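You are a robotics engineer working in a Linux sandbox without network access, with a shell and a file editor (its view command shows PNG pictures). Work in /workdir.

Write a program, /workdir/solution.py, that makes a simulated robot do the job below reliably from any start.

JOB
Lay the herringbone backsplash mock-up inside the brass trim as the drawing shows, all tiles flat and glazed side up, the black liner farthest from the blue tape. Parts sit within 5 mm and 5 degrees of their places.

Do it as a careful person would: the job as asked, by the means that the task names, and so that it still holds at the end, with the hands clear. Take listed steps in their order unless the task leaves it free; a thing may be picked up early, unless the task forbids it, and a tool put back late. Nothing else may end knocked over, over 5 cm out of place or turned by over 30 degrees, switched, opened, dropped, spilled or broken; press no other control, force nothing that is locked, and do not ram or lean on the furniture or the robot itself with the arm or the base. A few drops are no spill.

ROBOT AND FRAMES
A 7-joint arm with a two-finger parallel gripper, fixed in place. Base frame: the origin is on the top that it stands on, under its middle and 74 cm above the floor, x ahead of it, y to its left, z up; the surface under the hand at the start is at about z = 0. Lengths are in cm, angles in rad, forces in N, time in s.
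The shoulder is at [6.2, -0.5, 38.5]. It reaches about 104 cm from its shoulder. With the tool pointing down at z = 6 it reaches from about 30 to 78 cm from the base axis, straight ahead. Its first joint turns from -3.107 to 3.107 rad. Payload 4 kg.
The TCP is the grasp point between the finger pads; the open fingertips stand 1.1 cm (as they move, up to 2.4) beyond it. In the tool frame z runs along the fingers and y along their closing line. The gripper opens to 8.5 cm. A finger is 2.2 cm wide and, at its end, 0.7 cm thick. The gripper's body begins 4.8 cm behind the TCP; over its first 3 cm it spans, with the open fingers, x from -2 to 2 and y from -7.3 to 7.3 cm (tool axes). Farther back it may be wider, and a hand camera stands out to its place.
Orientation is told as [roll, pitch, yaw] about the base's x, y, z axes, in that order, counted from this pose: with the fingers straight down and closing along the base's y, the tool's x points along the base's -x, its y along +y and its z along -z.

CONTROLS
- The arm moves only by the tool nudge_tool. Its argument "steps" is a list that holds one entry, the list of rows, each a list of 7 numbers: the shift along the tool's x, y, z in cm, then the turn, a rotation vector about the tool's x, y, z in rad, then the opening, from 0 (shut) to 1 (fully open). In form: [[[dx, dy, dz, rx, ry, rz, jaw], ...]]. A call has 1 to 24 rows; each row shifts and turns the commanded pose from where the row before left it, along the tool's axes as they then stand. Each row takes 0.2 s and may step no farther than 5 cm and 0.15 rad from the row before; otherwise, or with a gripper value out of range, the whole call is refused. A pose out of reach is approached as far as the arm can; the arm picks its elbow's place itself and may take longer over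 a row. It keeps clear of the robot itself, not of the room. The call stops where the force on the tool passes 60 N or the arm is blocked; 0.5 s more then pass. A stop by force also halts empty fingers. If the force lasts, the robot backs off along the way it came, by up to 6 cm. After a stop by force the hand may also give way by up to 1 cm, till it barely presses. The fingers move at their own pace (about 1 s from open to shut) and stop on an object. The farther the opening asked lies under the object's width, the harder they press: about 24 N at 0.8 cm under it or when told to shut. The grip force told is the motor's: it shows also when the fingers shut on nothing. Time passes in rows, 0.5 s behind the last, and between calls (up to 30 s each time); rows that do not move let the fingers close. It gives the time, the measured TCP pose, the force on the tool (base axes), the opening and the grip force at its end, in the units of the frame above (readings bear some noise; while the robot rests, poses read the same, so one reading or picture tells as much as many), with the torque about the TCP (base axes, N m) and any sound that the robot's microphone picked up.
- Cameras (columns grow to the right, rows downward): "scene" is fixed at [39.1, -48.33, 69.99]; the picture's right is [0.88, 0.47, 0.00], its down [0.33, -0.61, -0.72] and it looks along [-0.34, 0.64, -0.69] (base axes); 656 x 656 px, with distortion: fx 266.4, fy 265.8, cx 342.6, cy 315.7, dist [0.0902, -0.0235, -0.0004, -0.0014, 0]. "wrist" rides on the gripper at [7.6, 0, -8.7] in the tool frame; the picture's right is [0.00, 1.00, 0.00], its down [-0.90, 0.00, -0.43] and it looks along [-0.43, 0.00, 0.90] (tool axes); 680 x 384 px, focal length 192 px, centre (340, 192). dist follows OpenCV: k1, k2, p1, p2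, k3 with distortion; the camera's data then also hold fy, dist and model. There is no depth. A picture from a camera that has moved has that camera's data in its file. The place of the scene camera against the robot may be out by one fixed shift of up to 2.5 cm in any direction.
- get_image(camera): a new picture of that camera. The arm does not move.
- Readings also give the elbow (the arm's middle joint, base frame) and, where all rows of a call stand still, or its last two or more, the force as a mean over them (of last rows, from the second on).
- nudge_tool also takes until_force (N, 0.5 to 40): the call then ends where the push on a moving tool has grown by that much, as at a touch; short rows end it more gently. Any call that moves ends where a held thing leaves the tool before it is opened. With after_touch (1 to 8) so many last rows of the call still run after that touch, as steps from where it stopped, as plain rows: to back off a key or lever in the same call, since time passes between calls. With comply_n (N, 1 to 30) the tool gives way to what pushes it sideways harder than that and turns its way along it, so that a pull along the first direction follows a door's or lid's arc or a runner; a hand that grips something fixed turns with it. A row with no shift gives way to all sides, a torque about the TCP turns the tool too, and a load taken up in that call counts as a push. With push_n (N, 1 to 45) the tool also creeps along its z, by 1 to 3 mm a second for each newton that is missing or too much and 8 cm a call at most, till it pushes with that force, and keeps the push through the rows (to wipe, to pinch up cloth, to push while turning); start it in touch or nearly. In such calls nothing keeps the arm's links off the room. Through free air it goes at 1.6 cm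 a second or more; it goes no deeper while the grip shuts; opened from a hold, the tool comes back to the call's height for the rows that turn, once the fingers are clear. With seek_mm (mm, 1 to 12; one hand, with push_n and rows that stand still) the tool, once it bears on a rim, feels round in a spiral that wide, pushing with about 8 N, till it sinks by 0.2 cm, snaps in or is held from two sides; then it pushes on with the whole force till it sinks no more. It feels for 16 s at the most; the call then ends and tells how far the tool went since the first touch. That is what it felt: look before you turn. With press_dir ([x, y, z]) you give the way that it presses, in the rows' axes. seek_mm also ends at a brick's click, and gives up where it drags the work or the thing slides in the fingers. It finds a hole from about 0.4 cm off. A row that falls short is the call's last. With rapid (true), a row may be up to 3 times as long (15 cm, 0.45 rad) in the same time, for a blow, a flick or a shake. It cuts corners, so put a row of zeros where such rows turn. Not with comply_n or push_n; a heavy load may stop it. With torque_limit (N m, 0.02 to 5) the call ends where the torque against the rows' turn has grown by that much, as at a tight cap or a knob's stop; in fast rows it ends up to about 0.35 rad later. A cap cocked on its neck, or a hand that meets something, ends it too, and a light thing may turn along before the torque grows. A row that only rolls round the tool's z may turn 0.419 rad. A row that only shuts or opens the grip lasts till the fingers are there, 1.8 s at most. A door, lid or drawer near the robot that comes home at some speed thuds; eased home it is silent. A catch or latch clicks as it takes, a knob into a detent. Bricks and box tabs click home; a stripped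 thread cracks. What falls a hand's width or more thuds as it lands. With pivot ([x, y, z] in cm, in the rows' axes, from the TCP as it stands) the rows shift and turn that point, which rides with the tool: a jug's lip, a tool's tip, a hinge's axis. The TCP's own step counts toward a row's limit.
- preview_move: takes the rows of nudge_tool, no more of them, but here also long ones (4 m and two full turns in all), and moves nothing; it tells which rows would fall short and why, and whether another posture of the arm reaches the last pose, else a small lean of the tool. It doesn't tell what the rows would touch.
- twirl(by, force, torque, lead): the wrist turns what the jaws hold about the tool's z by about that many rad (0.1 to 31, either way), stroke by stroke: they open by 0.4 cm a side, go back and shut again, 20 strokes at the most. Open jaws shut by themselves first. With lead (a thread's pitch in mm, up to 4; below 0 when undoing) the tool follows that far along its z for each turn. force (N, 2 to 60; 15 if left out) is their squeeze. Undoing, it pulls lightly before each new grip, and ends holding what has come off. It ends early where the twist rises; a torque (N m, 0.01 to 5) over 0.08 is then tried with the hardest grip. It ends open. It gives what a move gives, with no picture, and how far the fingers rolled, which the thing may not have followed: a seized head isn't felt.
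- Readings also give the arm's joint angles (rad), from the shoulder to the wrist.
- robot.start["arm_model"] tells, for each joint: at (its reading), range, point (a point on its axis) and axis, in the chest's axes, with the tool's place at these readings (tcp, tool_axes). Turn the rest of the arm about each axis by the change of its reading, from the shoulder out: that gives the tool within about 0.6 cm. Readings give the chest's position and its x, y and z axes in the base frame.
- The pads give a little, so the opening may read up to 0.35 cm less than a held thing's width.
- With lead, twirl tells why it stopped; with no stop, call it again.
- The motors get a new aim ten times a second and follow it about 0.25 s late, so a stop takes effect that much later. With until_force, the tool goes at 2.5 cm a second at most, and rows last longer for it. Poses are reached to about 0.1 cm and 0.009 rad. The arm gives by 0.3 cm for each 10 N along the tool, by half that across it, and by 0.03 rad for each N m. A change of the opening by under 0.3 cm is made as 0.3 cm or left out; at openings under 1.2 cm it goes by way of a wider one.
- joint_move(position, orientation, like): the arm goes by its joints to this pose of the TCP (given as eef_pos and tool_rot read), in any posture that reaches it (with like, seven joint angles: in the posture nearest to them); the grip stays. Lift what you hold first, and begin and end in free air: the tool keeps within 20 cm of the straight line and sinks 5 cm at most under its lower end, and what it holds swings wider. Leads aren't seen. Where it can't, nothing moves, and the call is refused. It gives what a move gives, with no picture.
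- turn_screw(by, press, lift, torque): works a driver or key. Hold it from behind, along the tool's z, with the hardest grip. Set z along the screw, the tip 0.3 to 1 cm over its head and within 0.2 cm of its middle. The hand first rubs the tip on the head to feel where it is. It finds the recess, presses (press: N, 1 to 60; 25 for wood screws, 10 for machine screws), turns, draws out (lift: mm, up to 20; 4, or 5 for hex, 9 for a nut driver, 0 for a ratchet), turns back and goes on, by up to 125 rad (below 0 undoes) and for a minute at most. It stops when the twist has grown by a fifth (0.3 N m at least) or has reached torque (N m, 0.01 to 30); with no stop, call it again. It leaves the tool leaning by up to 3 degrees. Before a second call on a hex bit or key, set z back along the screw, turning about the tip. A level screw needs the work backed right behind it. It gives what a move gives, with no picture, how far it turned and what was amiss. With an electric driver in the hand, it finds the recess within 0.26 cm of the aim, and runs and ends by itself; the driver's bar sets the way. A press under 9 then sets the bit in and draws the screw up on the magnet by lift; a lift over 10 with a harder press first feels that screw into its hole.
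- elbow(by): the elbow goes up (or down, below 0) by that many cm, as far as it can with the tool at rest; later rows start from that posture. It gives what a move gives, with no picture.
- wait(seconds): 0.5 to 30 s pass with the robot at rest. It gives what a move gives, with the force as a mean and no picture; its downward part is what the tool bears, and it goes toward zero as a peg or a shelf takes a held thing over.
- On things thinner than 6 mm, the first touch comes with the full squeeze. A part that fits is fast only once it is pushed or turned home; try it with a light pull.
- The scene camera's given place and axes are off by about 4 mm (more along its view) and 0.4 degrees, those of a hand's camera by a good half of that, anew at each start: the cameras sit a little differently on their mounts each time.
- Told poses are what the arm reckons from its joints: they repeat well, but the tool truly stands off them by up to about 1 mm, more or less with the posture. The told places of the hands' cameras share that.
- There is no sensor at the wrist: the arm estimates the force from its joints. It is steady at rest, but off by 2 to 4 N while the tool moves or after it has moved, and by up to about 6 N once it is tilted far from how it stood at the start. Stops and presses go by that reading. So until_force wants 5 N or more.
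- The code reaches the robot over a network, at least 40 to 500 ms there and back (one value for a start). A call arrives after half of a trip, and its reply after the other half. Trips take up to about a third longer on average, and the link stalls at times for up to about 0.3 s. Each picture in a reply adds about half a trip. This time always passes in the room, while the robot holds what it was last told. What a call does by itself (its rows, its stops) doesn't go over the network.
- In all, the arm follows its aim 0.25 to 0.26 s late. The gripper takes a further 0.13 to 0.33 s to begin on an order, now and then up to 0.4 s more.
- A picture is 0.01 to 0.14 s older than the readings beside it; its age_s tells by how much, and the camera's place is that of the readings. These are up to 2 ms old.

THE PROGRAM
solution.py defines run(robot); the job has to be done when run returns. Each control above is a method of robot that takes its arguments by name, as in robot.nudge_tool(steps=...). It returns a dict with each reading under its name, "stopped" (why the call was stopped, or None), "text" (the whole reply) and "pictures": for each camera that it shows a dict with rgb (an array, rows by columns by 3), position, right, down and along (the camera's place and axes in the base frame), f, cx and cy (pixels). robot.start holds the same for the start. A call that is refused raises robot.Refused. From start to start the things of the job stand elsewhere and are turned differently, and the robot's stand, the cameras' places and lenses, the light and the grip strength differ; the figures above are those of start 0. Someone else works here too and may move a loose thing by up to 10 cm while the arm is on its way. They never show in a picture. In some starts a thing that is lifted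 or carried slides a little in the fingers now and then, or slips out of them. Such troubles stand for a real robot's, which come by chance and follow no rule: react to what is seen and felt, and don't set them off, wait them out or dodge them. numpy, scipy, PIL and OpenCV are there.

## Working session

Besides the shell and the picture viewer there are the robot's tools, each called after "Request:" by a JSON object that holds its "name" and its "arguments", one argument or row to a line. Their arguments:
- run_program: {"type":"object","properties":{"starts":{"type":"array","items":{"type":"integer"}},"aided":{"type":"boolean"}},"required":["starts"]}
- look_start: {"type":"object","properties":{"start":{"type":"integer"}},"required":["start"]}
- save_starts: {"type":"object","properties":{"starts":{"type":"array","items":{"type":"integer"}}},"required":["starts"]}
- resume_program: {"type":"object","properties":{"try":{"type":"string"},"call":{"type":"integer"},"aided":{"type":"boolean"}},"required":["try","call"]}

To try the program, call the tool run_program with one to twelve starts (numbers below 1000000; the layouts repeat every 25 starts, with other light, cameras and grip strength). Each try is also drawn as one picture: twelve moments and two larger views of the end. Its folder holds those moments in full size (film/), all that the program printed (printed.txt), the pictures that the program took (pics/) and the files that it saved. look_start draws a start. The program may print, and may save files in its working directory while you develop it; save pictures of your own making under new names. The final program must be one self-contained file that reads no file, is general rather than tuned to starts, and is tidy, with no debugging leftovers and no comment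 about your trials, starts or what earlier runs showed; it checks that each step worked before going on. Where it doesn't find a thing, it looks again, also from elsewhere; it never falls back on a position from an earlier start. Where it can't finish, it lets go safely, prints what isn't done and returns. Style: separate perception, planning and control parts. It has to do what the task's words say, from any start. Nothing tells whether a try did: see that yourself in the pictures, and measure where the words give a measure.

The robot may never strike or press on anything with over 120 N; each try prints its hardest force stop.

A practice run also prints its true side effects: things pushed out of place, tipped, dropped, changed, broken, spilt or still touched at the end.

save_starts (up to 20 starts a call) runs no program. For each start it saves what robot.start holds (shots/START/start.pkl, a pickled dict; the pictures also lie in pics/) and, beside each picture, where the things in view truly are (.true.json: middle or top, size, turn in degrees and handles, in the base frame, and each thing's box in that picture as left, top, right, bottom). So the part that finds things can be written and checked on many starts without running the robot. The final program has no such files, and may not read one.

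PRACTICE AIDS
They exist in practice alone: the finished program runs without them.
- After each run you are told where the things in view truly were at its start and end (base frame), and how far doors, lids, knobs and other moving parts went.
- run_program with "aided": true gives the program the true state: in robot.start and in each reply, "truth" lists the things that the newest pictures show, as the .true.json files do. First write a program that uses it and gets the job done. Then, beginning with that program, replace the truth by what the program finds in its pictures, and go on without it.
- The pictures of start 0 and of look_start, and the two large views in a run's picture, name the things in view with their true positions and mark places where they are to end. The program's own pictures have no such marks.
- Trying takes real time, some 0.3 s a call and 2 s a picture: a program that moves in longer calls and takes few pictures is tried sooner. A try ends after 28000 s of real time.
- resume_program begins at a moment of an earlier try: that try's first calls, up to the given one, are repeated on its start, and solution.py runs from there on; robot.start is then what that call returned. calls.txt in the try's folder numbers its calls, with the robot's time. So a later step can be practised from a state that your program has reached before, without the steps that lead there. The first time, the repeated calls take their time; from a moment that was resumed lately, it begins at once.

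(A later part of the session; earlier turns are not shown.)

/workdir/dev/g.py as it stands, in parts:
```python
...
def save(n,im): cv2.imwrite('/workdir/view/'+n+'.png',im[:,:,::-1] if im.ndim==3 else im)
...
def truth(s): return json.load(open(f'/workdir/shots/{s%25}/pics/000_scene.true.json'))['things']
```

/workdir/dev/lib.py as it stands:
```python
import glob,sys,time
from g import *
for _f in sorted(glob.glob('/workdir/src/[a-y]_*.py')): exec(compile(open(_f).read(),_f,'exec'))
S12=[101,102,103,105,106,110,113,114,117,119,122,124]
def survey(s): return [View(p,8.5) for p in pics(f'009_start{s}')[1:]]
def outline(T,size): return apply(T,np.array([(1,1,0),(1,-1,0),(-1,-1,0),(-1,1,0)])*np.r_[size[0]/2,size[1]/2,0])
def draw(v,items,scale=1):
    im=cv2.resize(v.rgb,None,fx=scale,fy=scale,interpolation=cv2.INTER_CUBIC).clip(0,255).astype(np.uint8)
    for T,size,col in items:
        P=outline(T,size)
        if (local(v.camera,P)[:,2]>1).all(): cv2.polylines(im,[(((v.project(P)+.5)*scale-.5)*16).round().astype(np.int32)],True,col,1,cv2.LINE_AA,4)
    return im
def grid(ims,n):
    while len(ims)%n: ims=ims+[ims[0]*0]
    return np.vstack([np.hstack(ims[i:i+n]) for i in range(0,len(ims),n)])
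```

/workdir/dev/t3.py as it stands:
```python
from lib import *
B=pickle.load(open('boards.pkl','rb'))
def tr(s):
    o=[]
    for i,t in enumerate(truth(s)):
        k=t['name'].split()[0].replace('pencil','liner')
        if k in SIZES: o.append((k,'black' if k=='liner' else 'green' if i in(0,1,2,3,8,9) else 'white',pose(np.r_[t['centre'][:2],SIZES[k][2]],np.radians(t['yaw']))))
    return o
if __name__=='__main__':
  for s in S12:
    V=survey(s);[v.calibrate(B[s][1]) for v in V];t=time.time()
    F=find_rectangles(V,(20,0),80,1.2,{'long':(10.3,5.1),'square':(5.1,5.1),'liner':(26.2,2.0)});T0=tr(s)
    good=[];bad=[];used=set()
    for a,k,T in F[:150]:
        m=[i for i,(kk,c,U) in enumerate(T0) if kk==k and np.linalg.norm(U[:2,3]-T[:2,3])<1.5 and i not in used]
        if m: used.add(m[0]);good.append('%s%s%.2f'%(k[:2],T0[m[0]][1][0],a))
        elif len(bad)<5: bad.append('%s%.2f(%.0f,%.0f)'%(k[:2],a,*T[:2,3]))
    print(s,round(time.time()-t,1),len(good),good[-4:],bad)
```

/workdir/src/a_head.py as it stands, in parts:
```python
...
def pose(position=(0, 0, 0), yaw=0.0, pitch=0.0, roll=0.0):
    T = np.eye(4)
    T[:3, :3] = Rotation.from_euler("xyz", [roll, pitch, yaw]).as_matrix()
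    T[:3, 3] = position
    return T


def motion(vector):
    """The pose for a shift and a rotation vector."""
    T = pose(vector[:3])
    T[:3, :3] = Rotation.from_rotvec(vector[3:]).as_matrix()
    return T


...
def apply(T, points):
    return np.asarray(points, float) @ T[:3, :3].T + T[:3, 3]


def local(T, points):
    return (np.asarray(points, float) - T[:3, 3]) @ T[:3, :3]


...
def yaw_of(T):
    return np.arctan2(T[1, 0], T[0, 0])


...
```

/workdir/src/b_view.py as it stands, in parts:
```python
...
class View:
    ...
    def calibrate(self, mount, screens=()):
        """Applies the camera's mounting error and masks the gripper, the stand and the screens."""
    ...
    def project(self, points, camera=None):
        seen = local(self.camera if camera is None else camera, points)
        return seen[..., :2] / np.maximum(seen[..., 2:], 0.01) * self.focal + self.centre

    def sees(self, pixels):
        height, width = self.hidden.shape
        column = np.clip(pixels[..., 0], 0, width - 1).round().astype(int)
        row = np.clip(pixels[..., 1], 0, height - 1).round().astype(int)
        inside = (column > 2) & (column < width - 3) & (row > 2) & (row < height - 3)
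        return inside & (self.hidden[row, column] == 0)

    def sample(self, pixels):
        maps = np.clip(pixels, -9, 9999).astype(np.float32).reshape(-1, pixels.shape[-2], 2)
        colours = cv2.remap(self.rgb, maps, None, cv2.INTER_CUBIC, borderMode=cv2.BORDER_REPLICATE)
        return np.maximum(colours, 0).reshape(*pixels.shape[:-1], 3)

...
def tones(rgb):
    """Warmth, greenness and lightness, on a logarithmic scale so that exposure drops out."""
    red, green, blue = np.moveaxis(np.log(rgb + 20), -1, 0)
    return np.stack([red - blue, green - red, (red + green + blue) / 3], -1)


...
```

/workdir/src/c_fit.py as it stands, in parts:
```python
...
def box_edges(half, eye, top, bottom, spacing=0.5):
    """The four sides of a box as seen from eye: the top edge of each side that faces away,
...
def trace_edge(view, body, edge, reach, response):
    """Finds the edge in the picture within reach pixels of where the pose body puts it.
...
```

View /workdir/view/a.png

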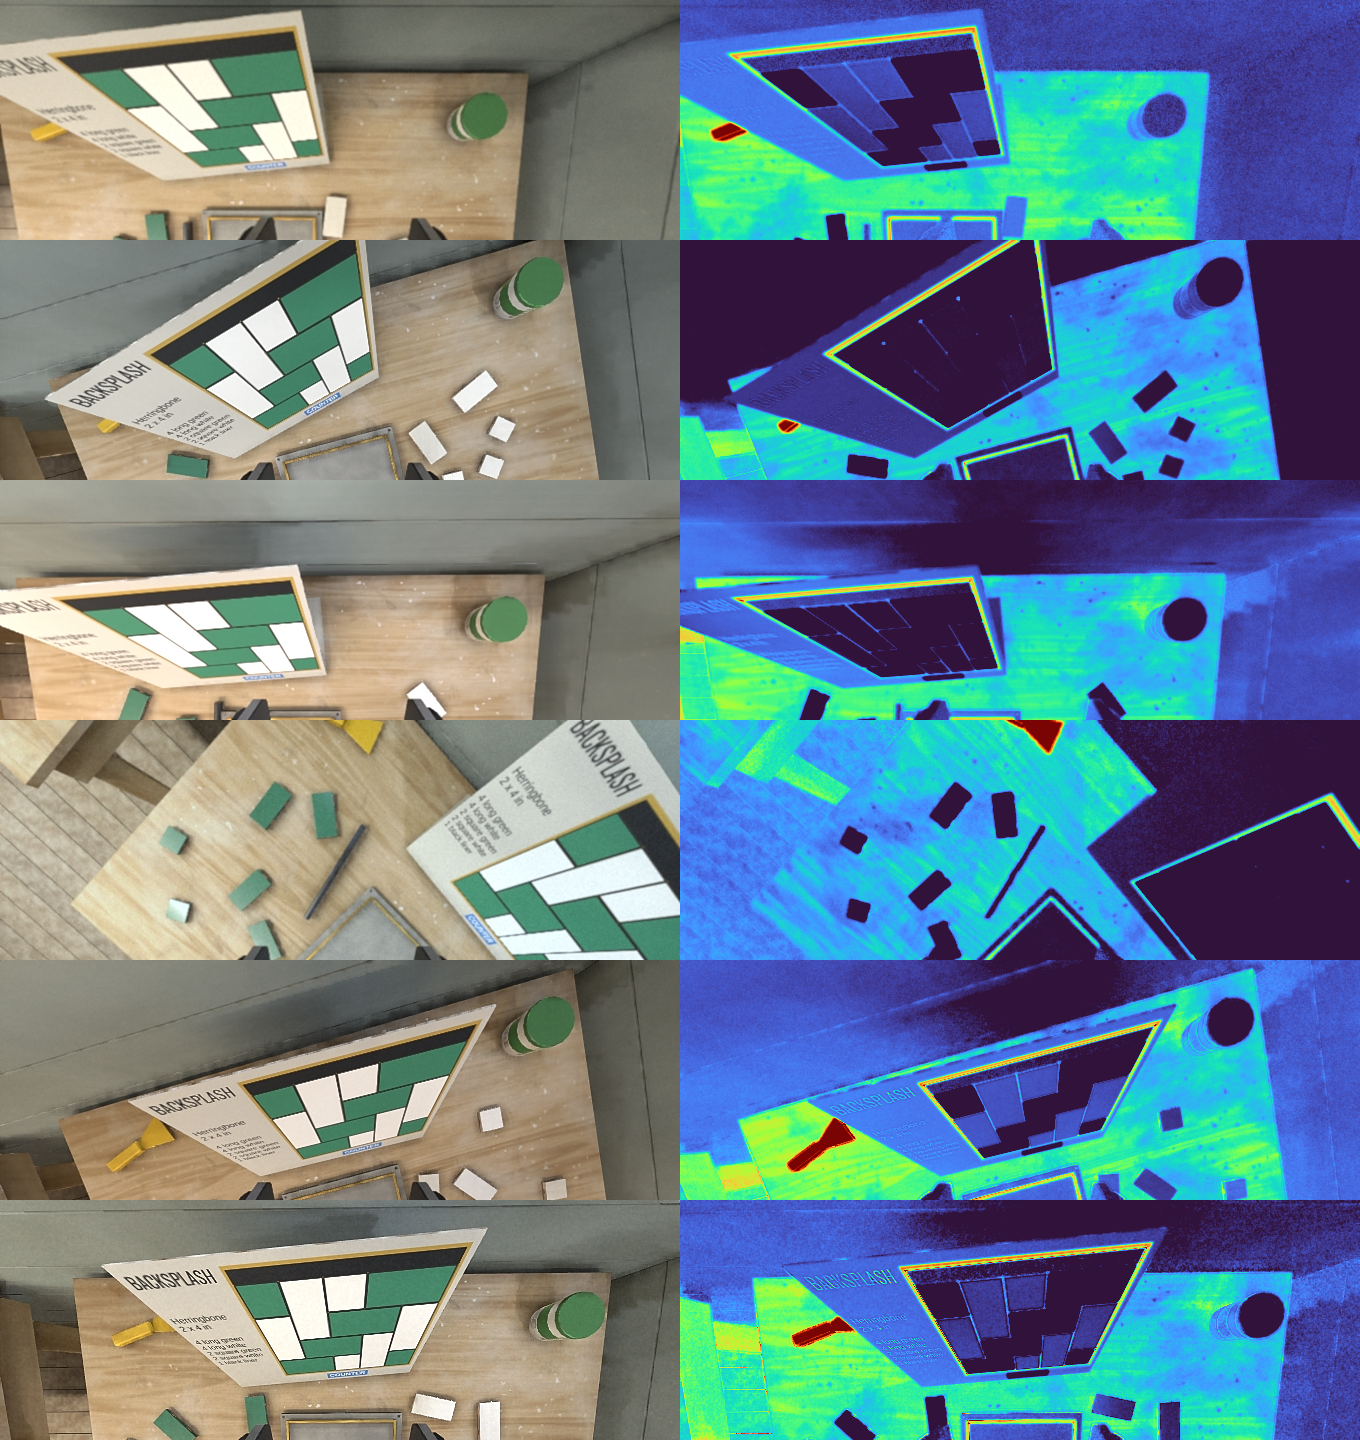

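```bash
cd /workdir/dev && cat > t5.py <<'E'
from t3 import *
def quads(view):
    t=tones(cv2.GaussianBlur(view.rgb,(0,0),.6))
    out=[]
    for lev in (.45,.35,.25,.15):
      mask=((t[...,0]>lev)|(t[...,1]>0.25)).astype(np.uint8)
      for c in cv2.findContours(mask,cv2.RETR_LIST,cv2.CHAIN_APPROX_NONE)[0]:
        h=cv2.convexHull(c)
        if cv2.contourArea(h)<6000 or cv2.contourArea(c,True)>0: continue
        q=cv2.approxPolyDP(h,.02*cv2.arcLength(h,True),True)[:,0].astype(float)
        if len(q)==4 and view.sees(q).all(): out.append(q)
    return out,mask
if __name__=='__main__':
  ims=[]
  for s in S12:
    V=survey(s);[v.calibrate(B[s][1]) for v in V];n=[];QQ=[]
    for k,v in enumerate(V):
        Q,m=quads(v)
        if Q:
            im=v.rgb.astype(np.uint8).copy()
            for q in Q: cv2.polylines(im,[q.astype(np.int32)],True,(255,0,0),1)
            ims.append(im);n.append((k,len(Q)))
    print(s,n)
  save('a',grid([cv2.resize(i,None,fx=.6,fy=.6,interpolation=cv2.INTER_AREA) for i in ims[:20]],4))
E
python3 t5.py
```

```text
101 [(0, 3), (2, 3), (3, 2)]
102 [(0, 3), (5, 1)]
103 [(0, 2), (2, 3), (3, 2)]
105 [(1, 1), (4, 3)]
106 [(0, 2), (1, 2), (3, 3)]
110 [(0, 4), (5, 1)]
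113 [(1, 1), (3, 4), (4, 4)]
114 [(0, 2), (2, 3), (3, 3)]
117 [(0, 2), (1, 2)]
119 [(3, 3), (4, 2)]
122 [(2, 6), (3, 3), (4, 2)]
124 [(0, 2), (2, 3), (3, 4)]
```

View /workdir/view/a.png

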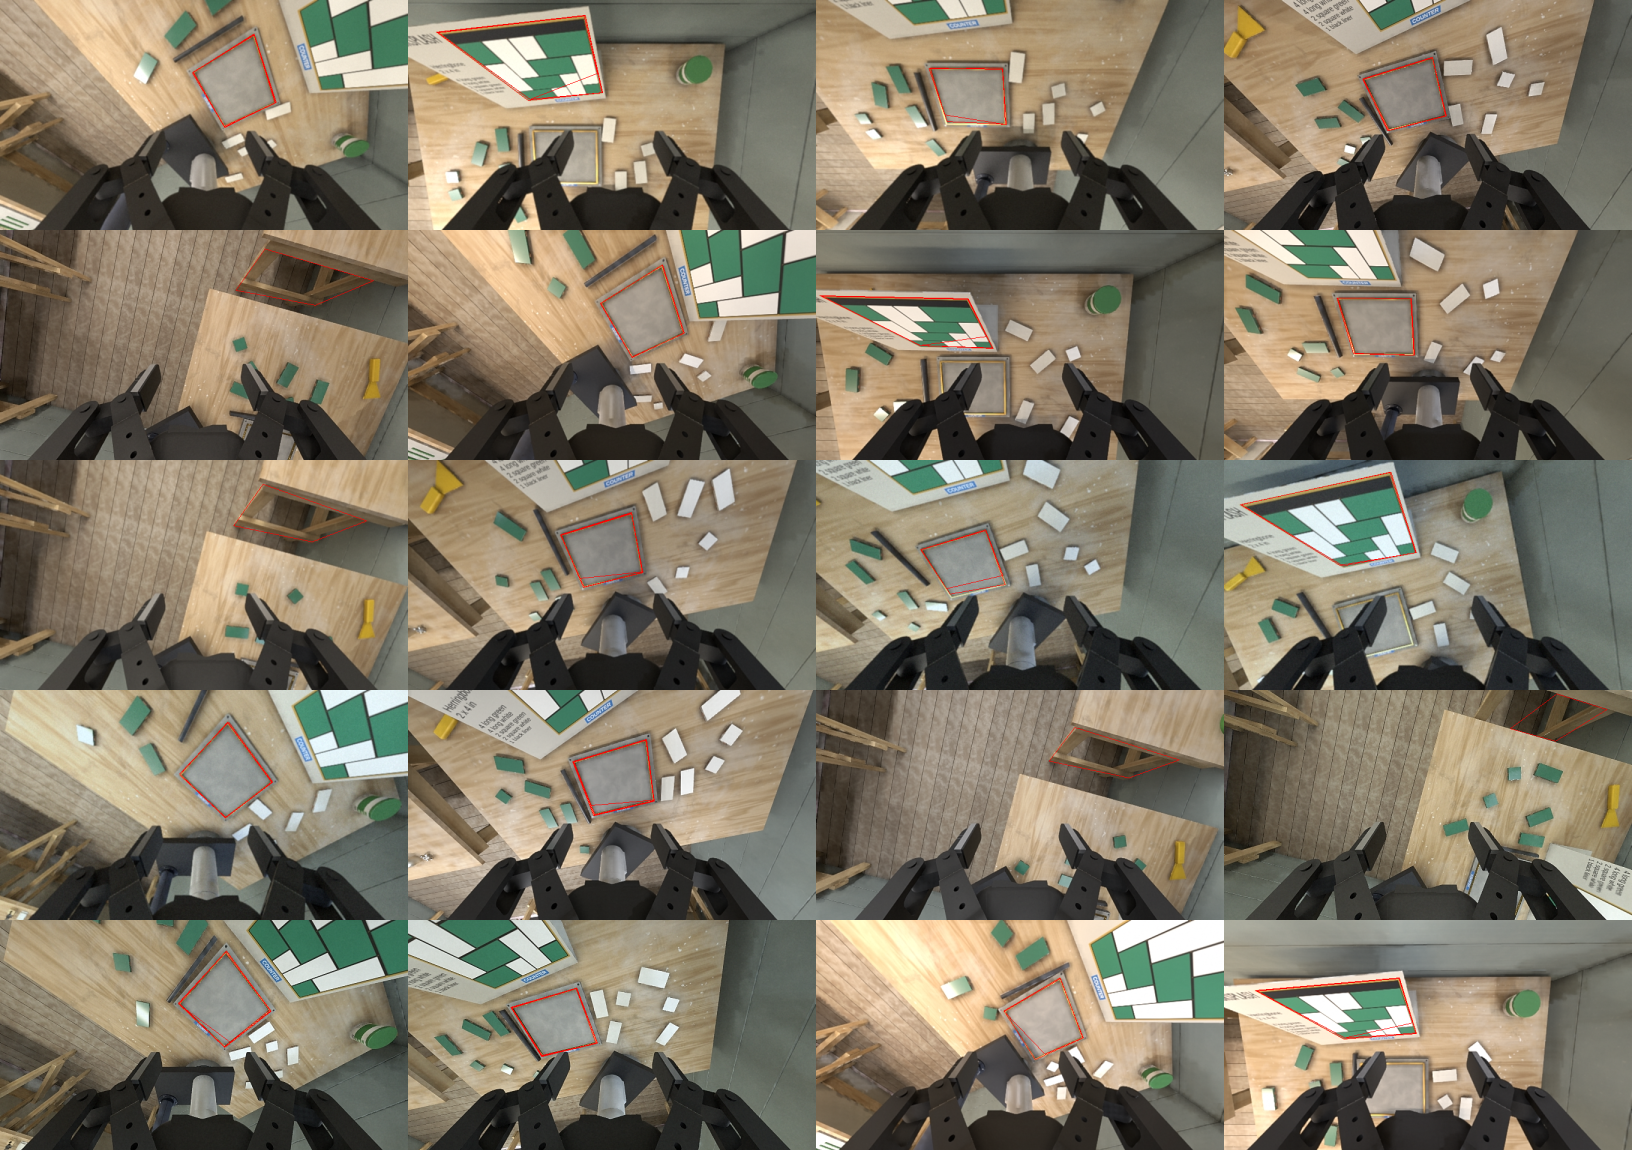

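```bash
cd /workdir/dev && cat > t6.py <<'E'
from t5 import *
ims=[]
for s,k in ((122,2),(101,2),(106,3),(117,1),(113,3),(103,2),(119,3)):
    V=survey(s);[v.calibrate(B[s][1]) for v in V];v=V[k];b=B[s][0]
    q=max(quads(v)[0],key=lambda q:cv2.contourArea(q.astype(np.float32))*(q[:,1].mean()<150))
    c=q.mean(0);q=q[np.argsort(np.arctan2(*(q-c).T[::-1]))]
    obj=lambda h:np.array([(-1,1,0),(1,1,0),(1,-1,0),(-1,-1,0)])*np.r_[h,0]
    best=None
    for r in range(4):
        f=lambda x:np.r_[(v.project(apply(pose(x[:3],x[3],0,x[4]),obj(np.array([13.65,11.9])*x[5])))-np.roll(q,r,0)).ravel(),(x[2]-13.5),(x[4]-1.08)*30]
        R=least_squares(f,np.r_[apply(b,(0,27,12)),yaw_of(b),1.08,1])
        if best is None or R.cost<best.cost:best=R
    x=best.x;half=np.array([13.65,11.9])*x[5];T=pose(x[:3],x[3],0,x[4])
    for reach in (6,6,3,2):
        obs=[]
        for w in V:
            if local(T,w.camera[:3,3])[2]<10: continue
            for e in box_edges(half,np.zeros(3),0,None,1):
                p,u,n,_=trace_edge(w,T,e,reach,brass_edge);obs.append((w,p/np.r_[half,1],u,n))
        f=lambda y:np.concatenate([np.sum(n*(u-w.project(apply(T@motion(y[:6]),p*np.r_[y[6:],1]))),1) for w,p,u,n in obs])
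        R=least_squares(f,np.r_[np.zeros(6),half],loss='cauchy',f_scale=.5);T=T@motion(R.x[:6]);half=R.x[6:]
    e=Rotation.from_matrix(T[:3,:3]).as_euler('xyz')
    d=[x for x in truth(s) if 'drawing' in x['name']]
    print(s,half.round(2),T[:3,3].round(2),np.degrees(e).round(1),np.median(abs(R.fun)).round(2),[(local(pose(T[:3,3],e[2]),x['centre']).round(1),x['yaw']) for x in d])
    X,Y=np.meshgrid(np.arange(-30,18,.1),np.arange(17,-17,-.1));ims.append(v.sample(v.project(apply(T,np.stack([X,Y,X*0],-1)))).clip(0,255).astype(np.uint8))
save('a',grid(ims,3))
E
python3 t6.py
```

```text
122 [14.65 12.76] [62.67 -1.13 14.41] [ 59.6  -0.  -85.4] 0.2 [(array([-5.7,  1.3, -1.1]), -85.0)]Traceback (most recent call last):
  File "/workdir/dev/t6.py", line 21, in <module>
    R=least_squares(f,np.r_[np.zeros(6),half],loss='cauchy',f_scale=.5);T=T@motion(R.x[:6]);half=R.x[6:]
    return func(*args, **kwargs)
    vector_fun = VectorFunction(
        fun_wrapped,
    ...<6 lines>...
        workers=workers
    )
    self._update_fun()
    ~~~~~~~~~~~~~~~~^^
    self.f = self.fun_wrapped(xp_copy(self.x))
             ~~~~~~~~~~~~~~~~^^^^^^^^^^^^^^^^^
    return np.atleast_1d(self.fun(x))
                         ~~~~~~~~^^^
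    return self.f(x, *self.args, **self.kwargs)
           ~~~~~~^^^^^^^^^^^^^^^^^^^^^^^^^^^^^^
  File "/workdir/dev/t6.py", line 20, in <lambda>
    f=lambda y:np.concatenate([np.sum(n*(u-w.project(apply(T@motion(y[:6]),p*np.r_[y[6:],1]))),1) for w,p,u,n in obs])
               ~~~~~~~~~~~~~~^^^^^^^^^^^^^^^^^^^^^^^^^^^^^^^^^^^^^^^^^^^^^^^^^^^^^^^^^^^^^^^^^^^^^^^^^^^^^^^^^^^^^^^^^
ValueError: need at least one array to concatenate
```

View /workdir/view/a.png

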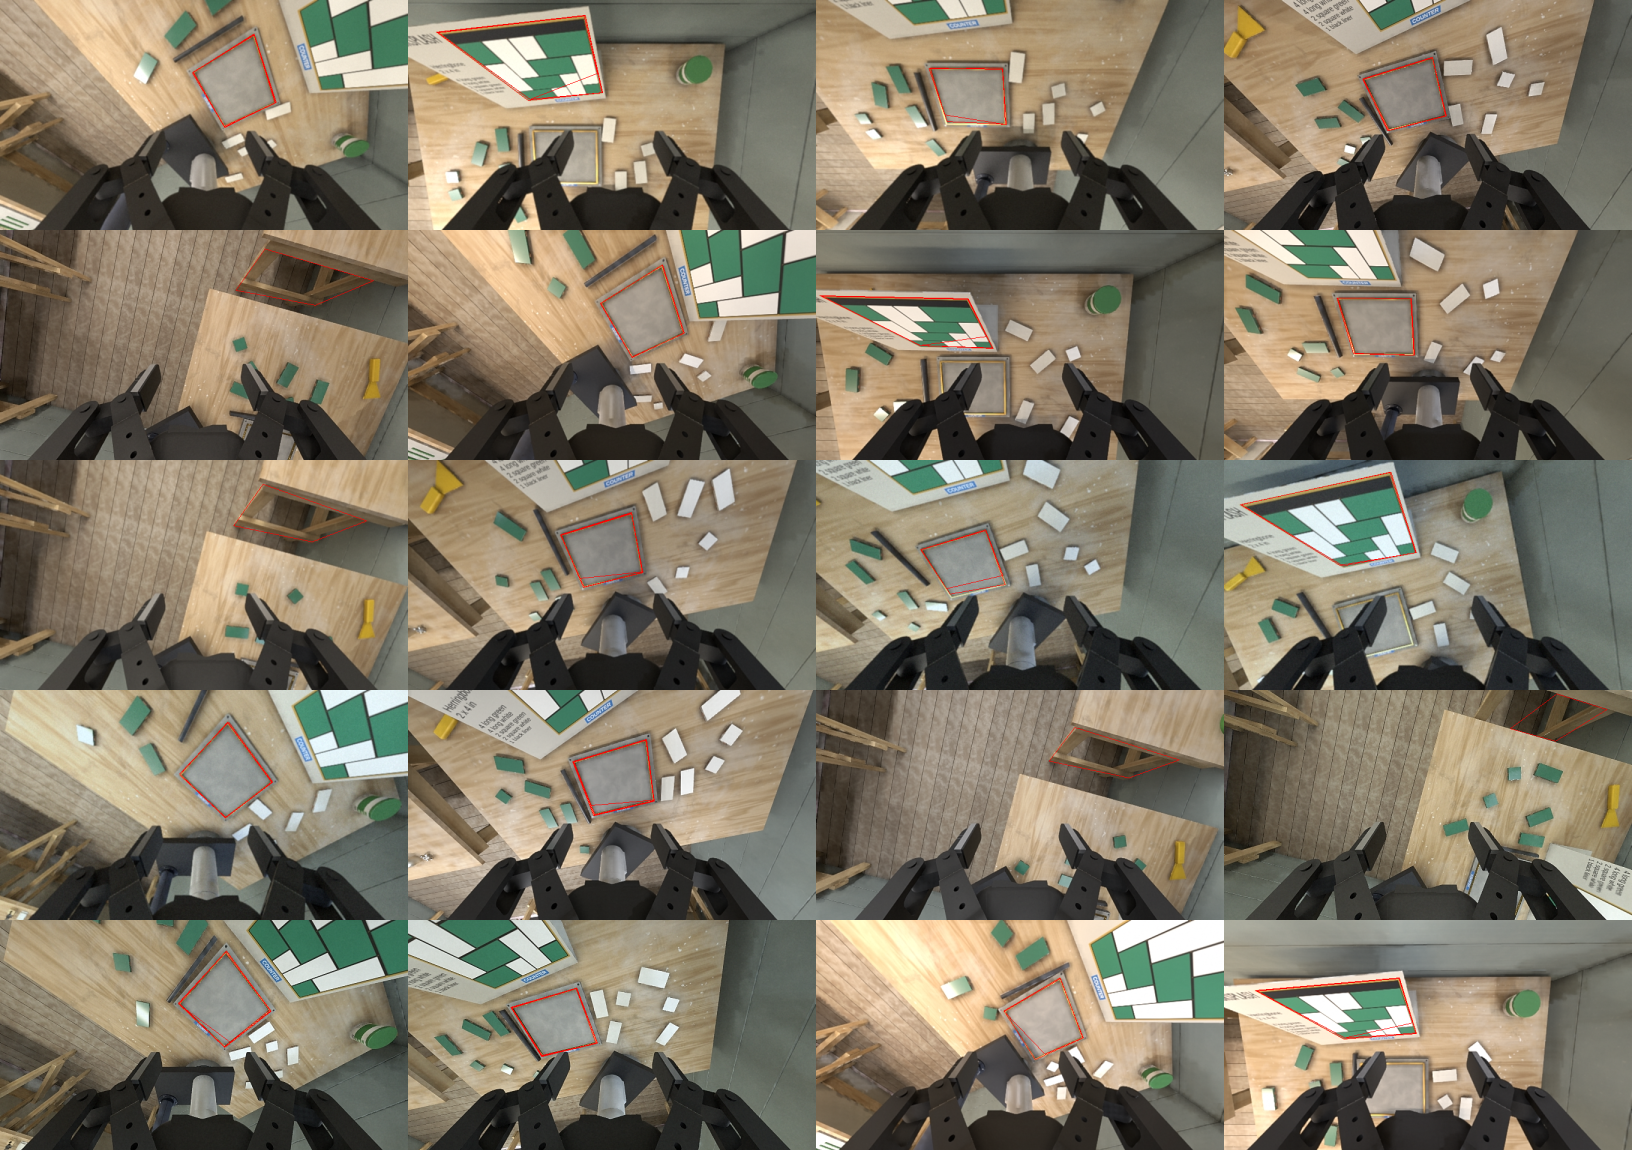

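```bash
cd /workdir/dev && sed -i 's/(x\[2\]-13.5),(x\[4\]-1.08)\*30\]/(x[2]-14.4)*9,(x[4]-1.04)*300,(x[5]-1.073)*300,wrap(x[3]-yaw_of(b))*30]/' t6.py && python3 t6.py 2>&1 | tail -8
```

```text
(no output)
```

View /workdir/view/a.png

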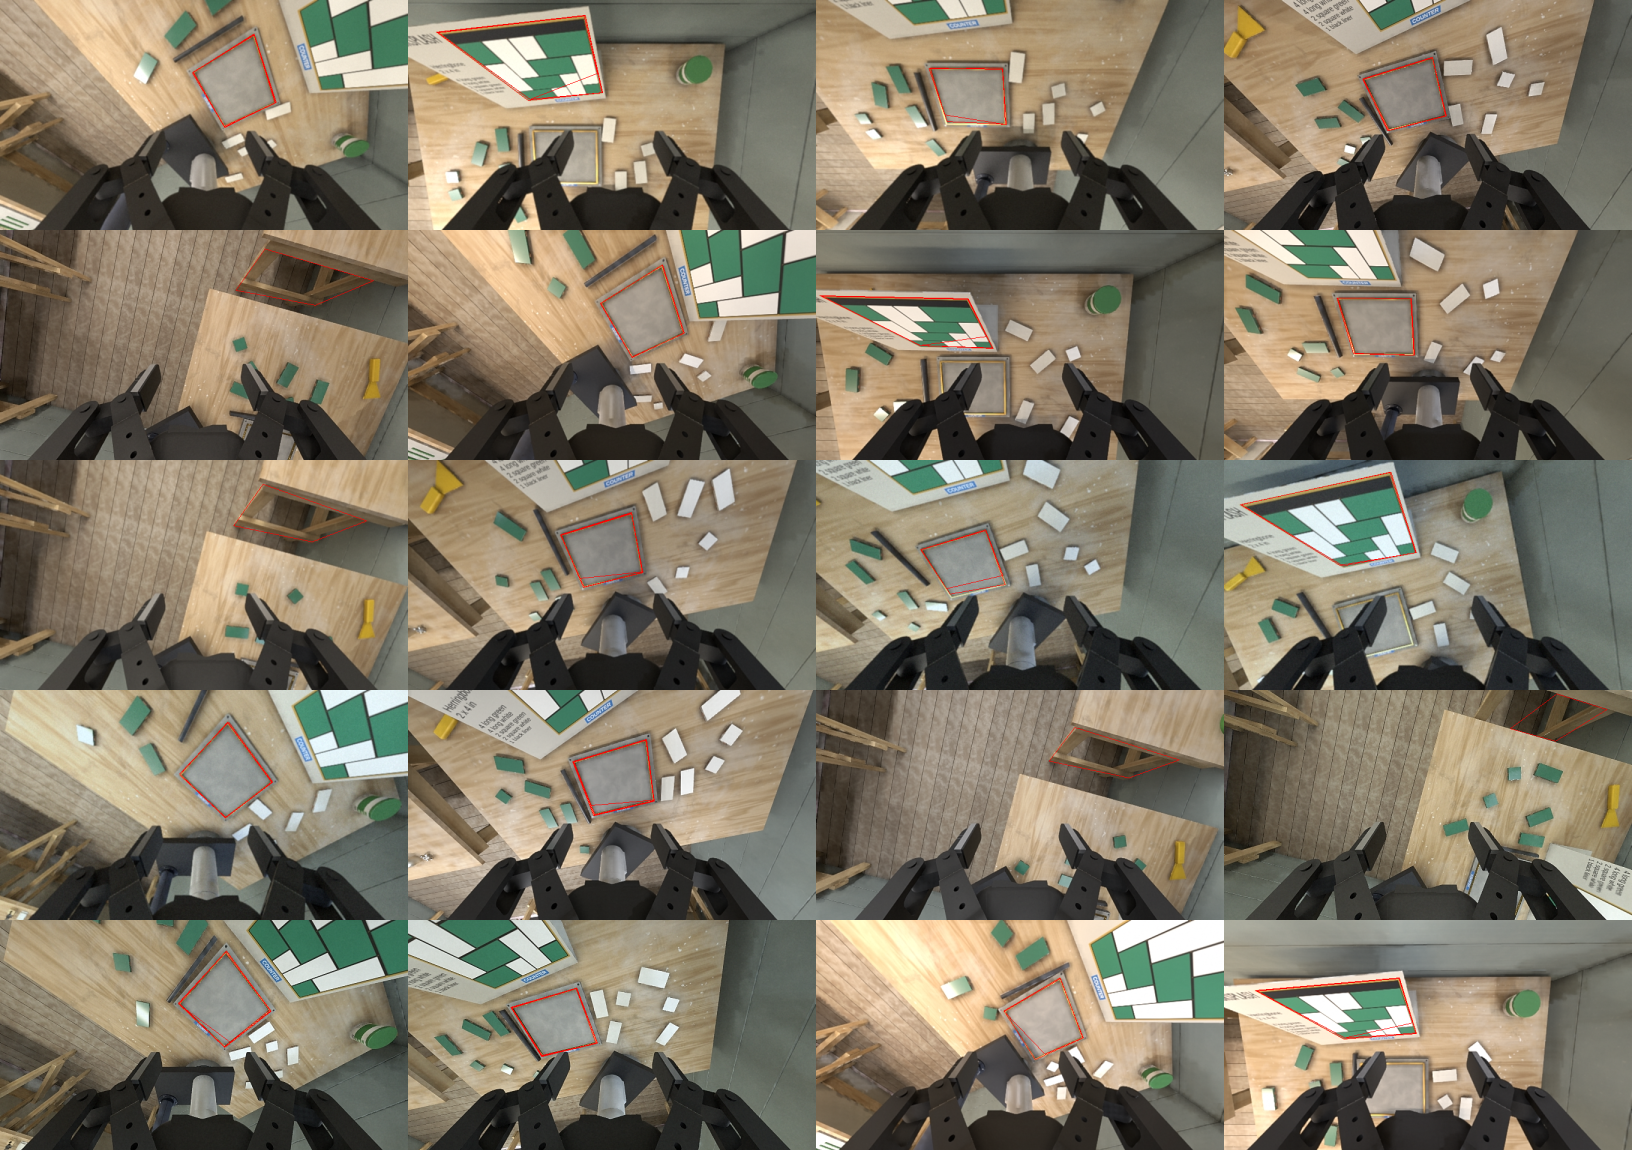

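```bash
cd /workdir/dev && sed -i 's/R=least_squares(f,np.r_\[np.zeros(6),half\],loss/R=least_squares(lambda y:np.r_[f(y),y[:3],y[3:6]*20,y[6:]-(14.6,12.7)],np.r_[np.zeros(6),half],loss/' t6.py && (ulimit -v 2500000; python3 -u t6.py 2>&1 | tail -8 | cut -c1-200)
```

```text
122 [14.65 12.75] [62.67 -1.13 14.41] [ 59.6  -0.  -85.4] 0.19 [(array([-5.7,  1.3, -1.1]), -85.0)]
101 [14.59 12.79] [63.64 18.95 14.43] [ 60.    0.2 -84. ] 0.28 []
106 [14.87 12.54] [36.57 -5.91 12.07] [  53.8    2.9 -118. ] 0.43 []
117 [14.43 12.77] [ 29.38 -47.    14.73] [  60.1   -0.5 -136.8] 0.21 [(array([-5.5,  1.5, -1.4]), -137.0)]
113 [15.25 12.04] [36.66 -7.17 11.08] [  52.7    5.9 -131.7] 0.19 [(array([-2.4, 28.3,  2.2]), -131.0)]
103 [14.58 12.69] [55.96 24.94 14.55] [ 59.7   0.3 -91. ] 0.23 [(array([-5.7,  1.4, -1.3]), -91.0)]
119 [14.88 12.89] [36.03 -5.9  12.38] [  58.    -3.4 -120.7] 0.16 []
```

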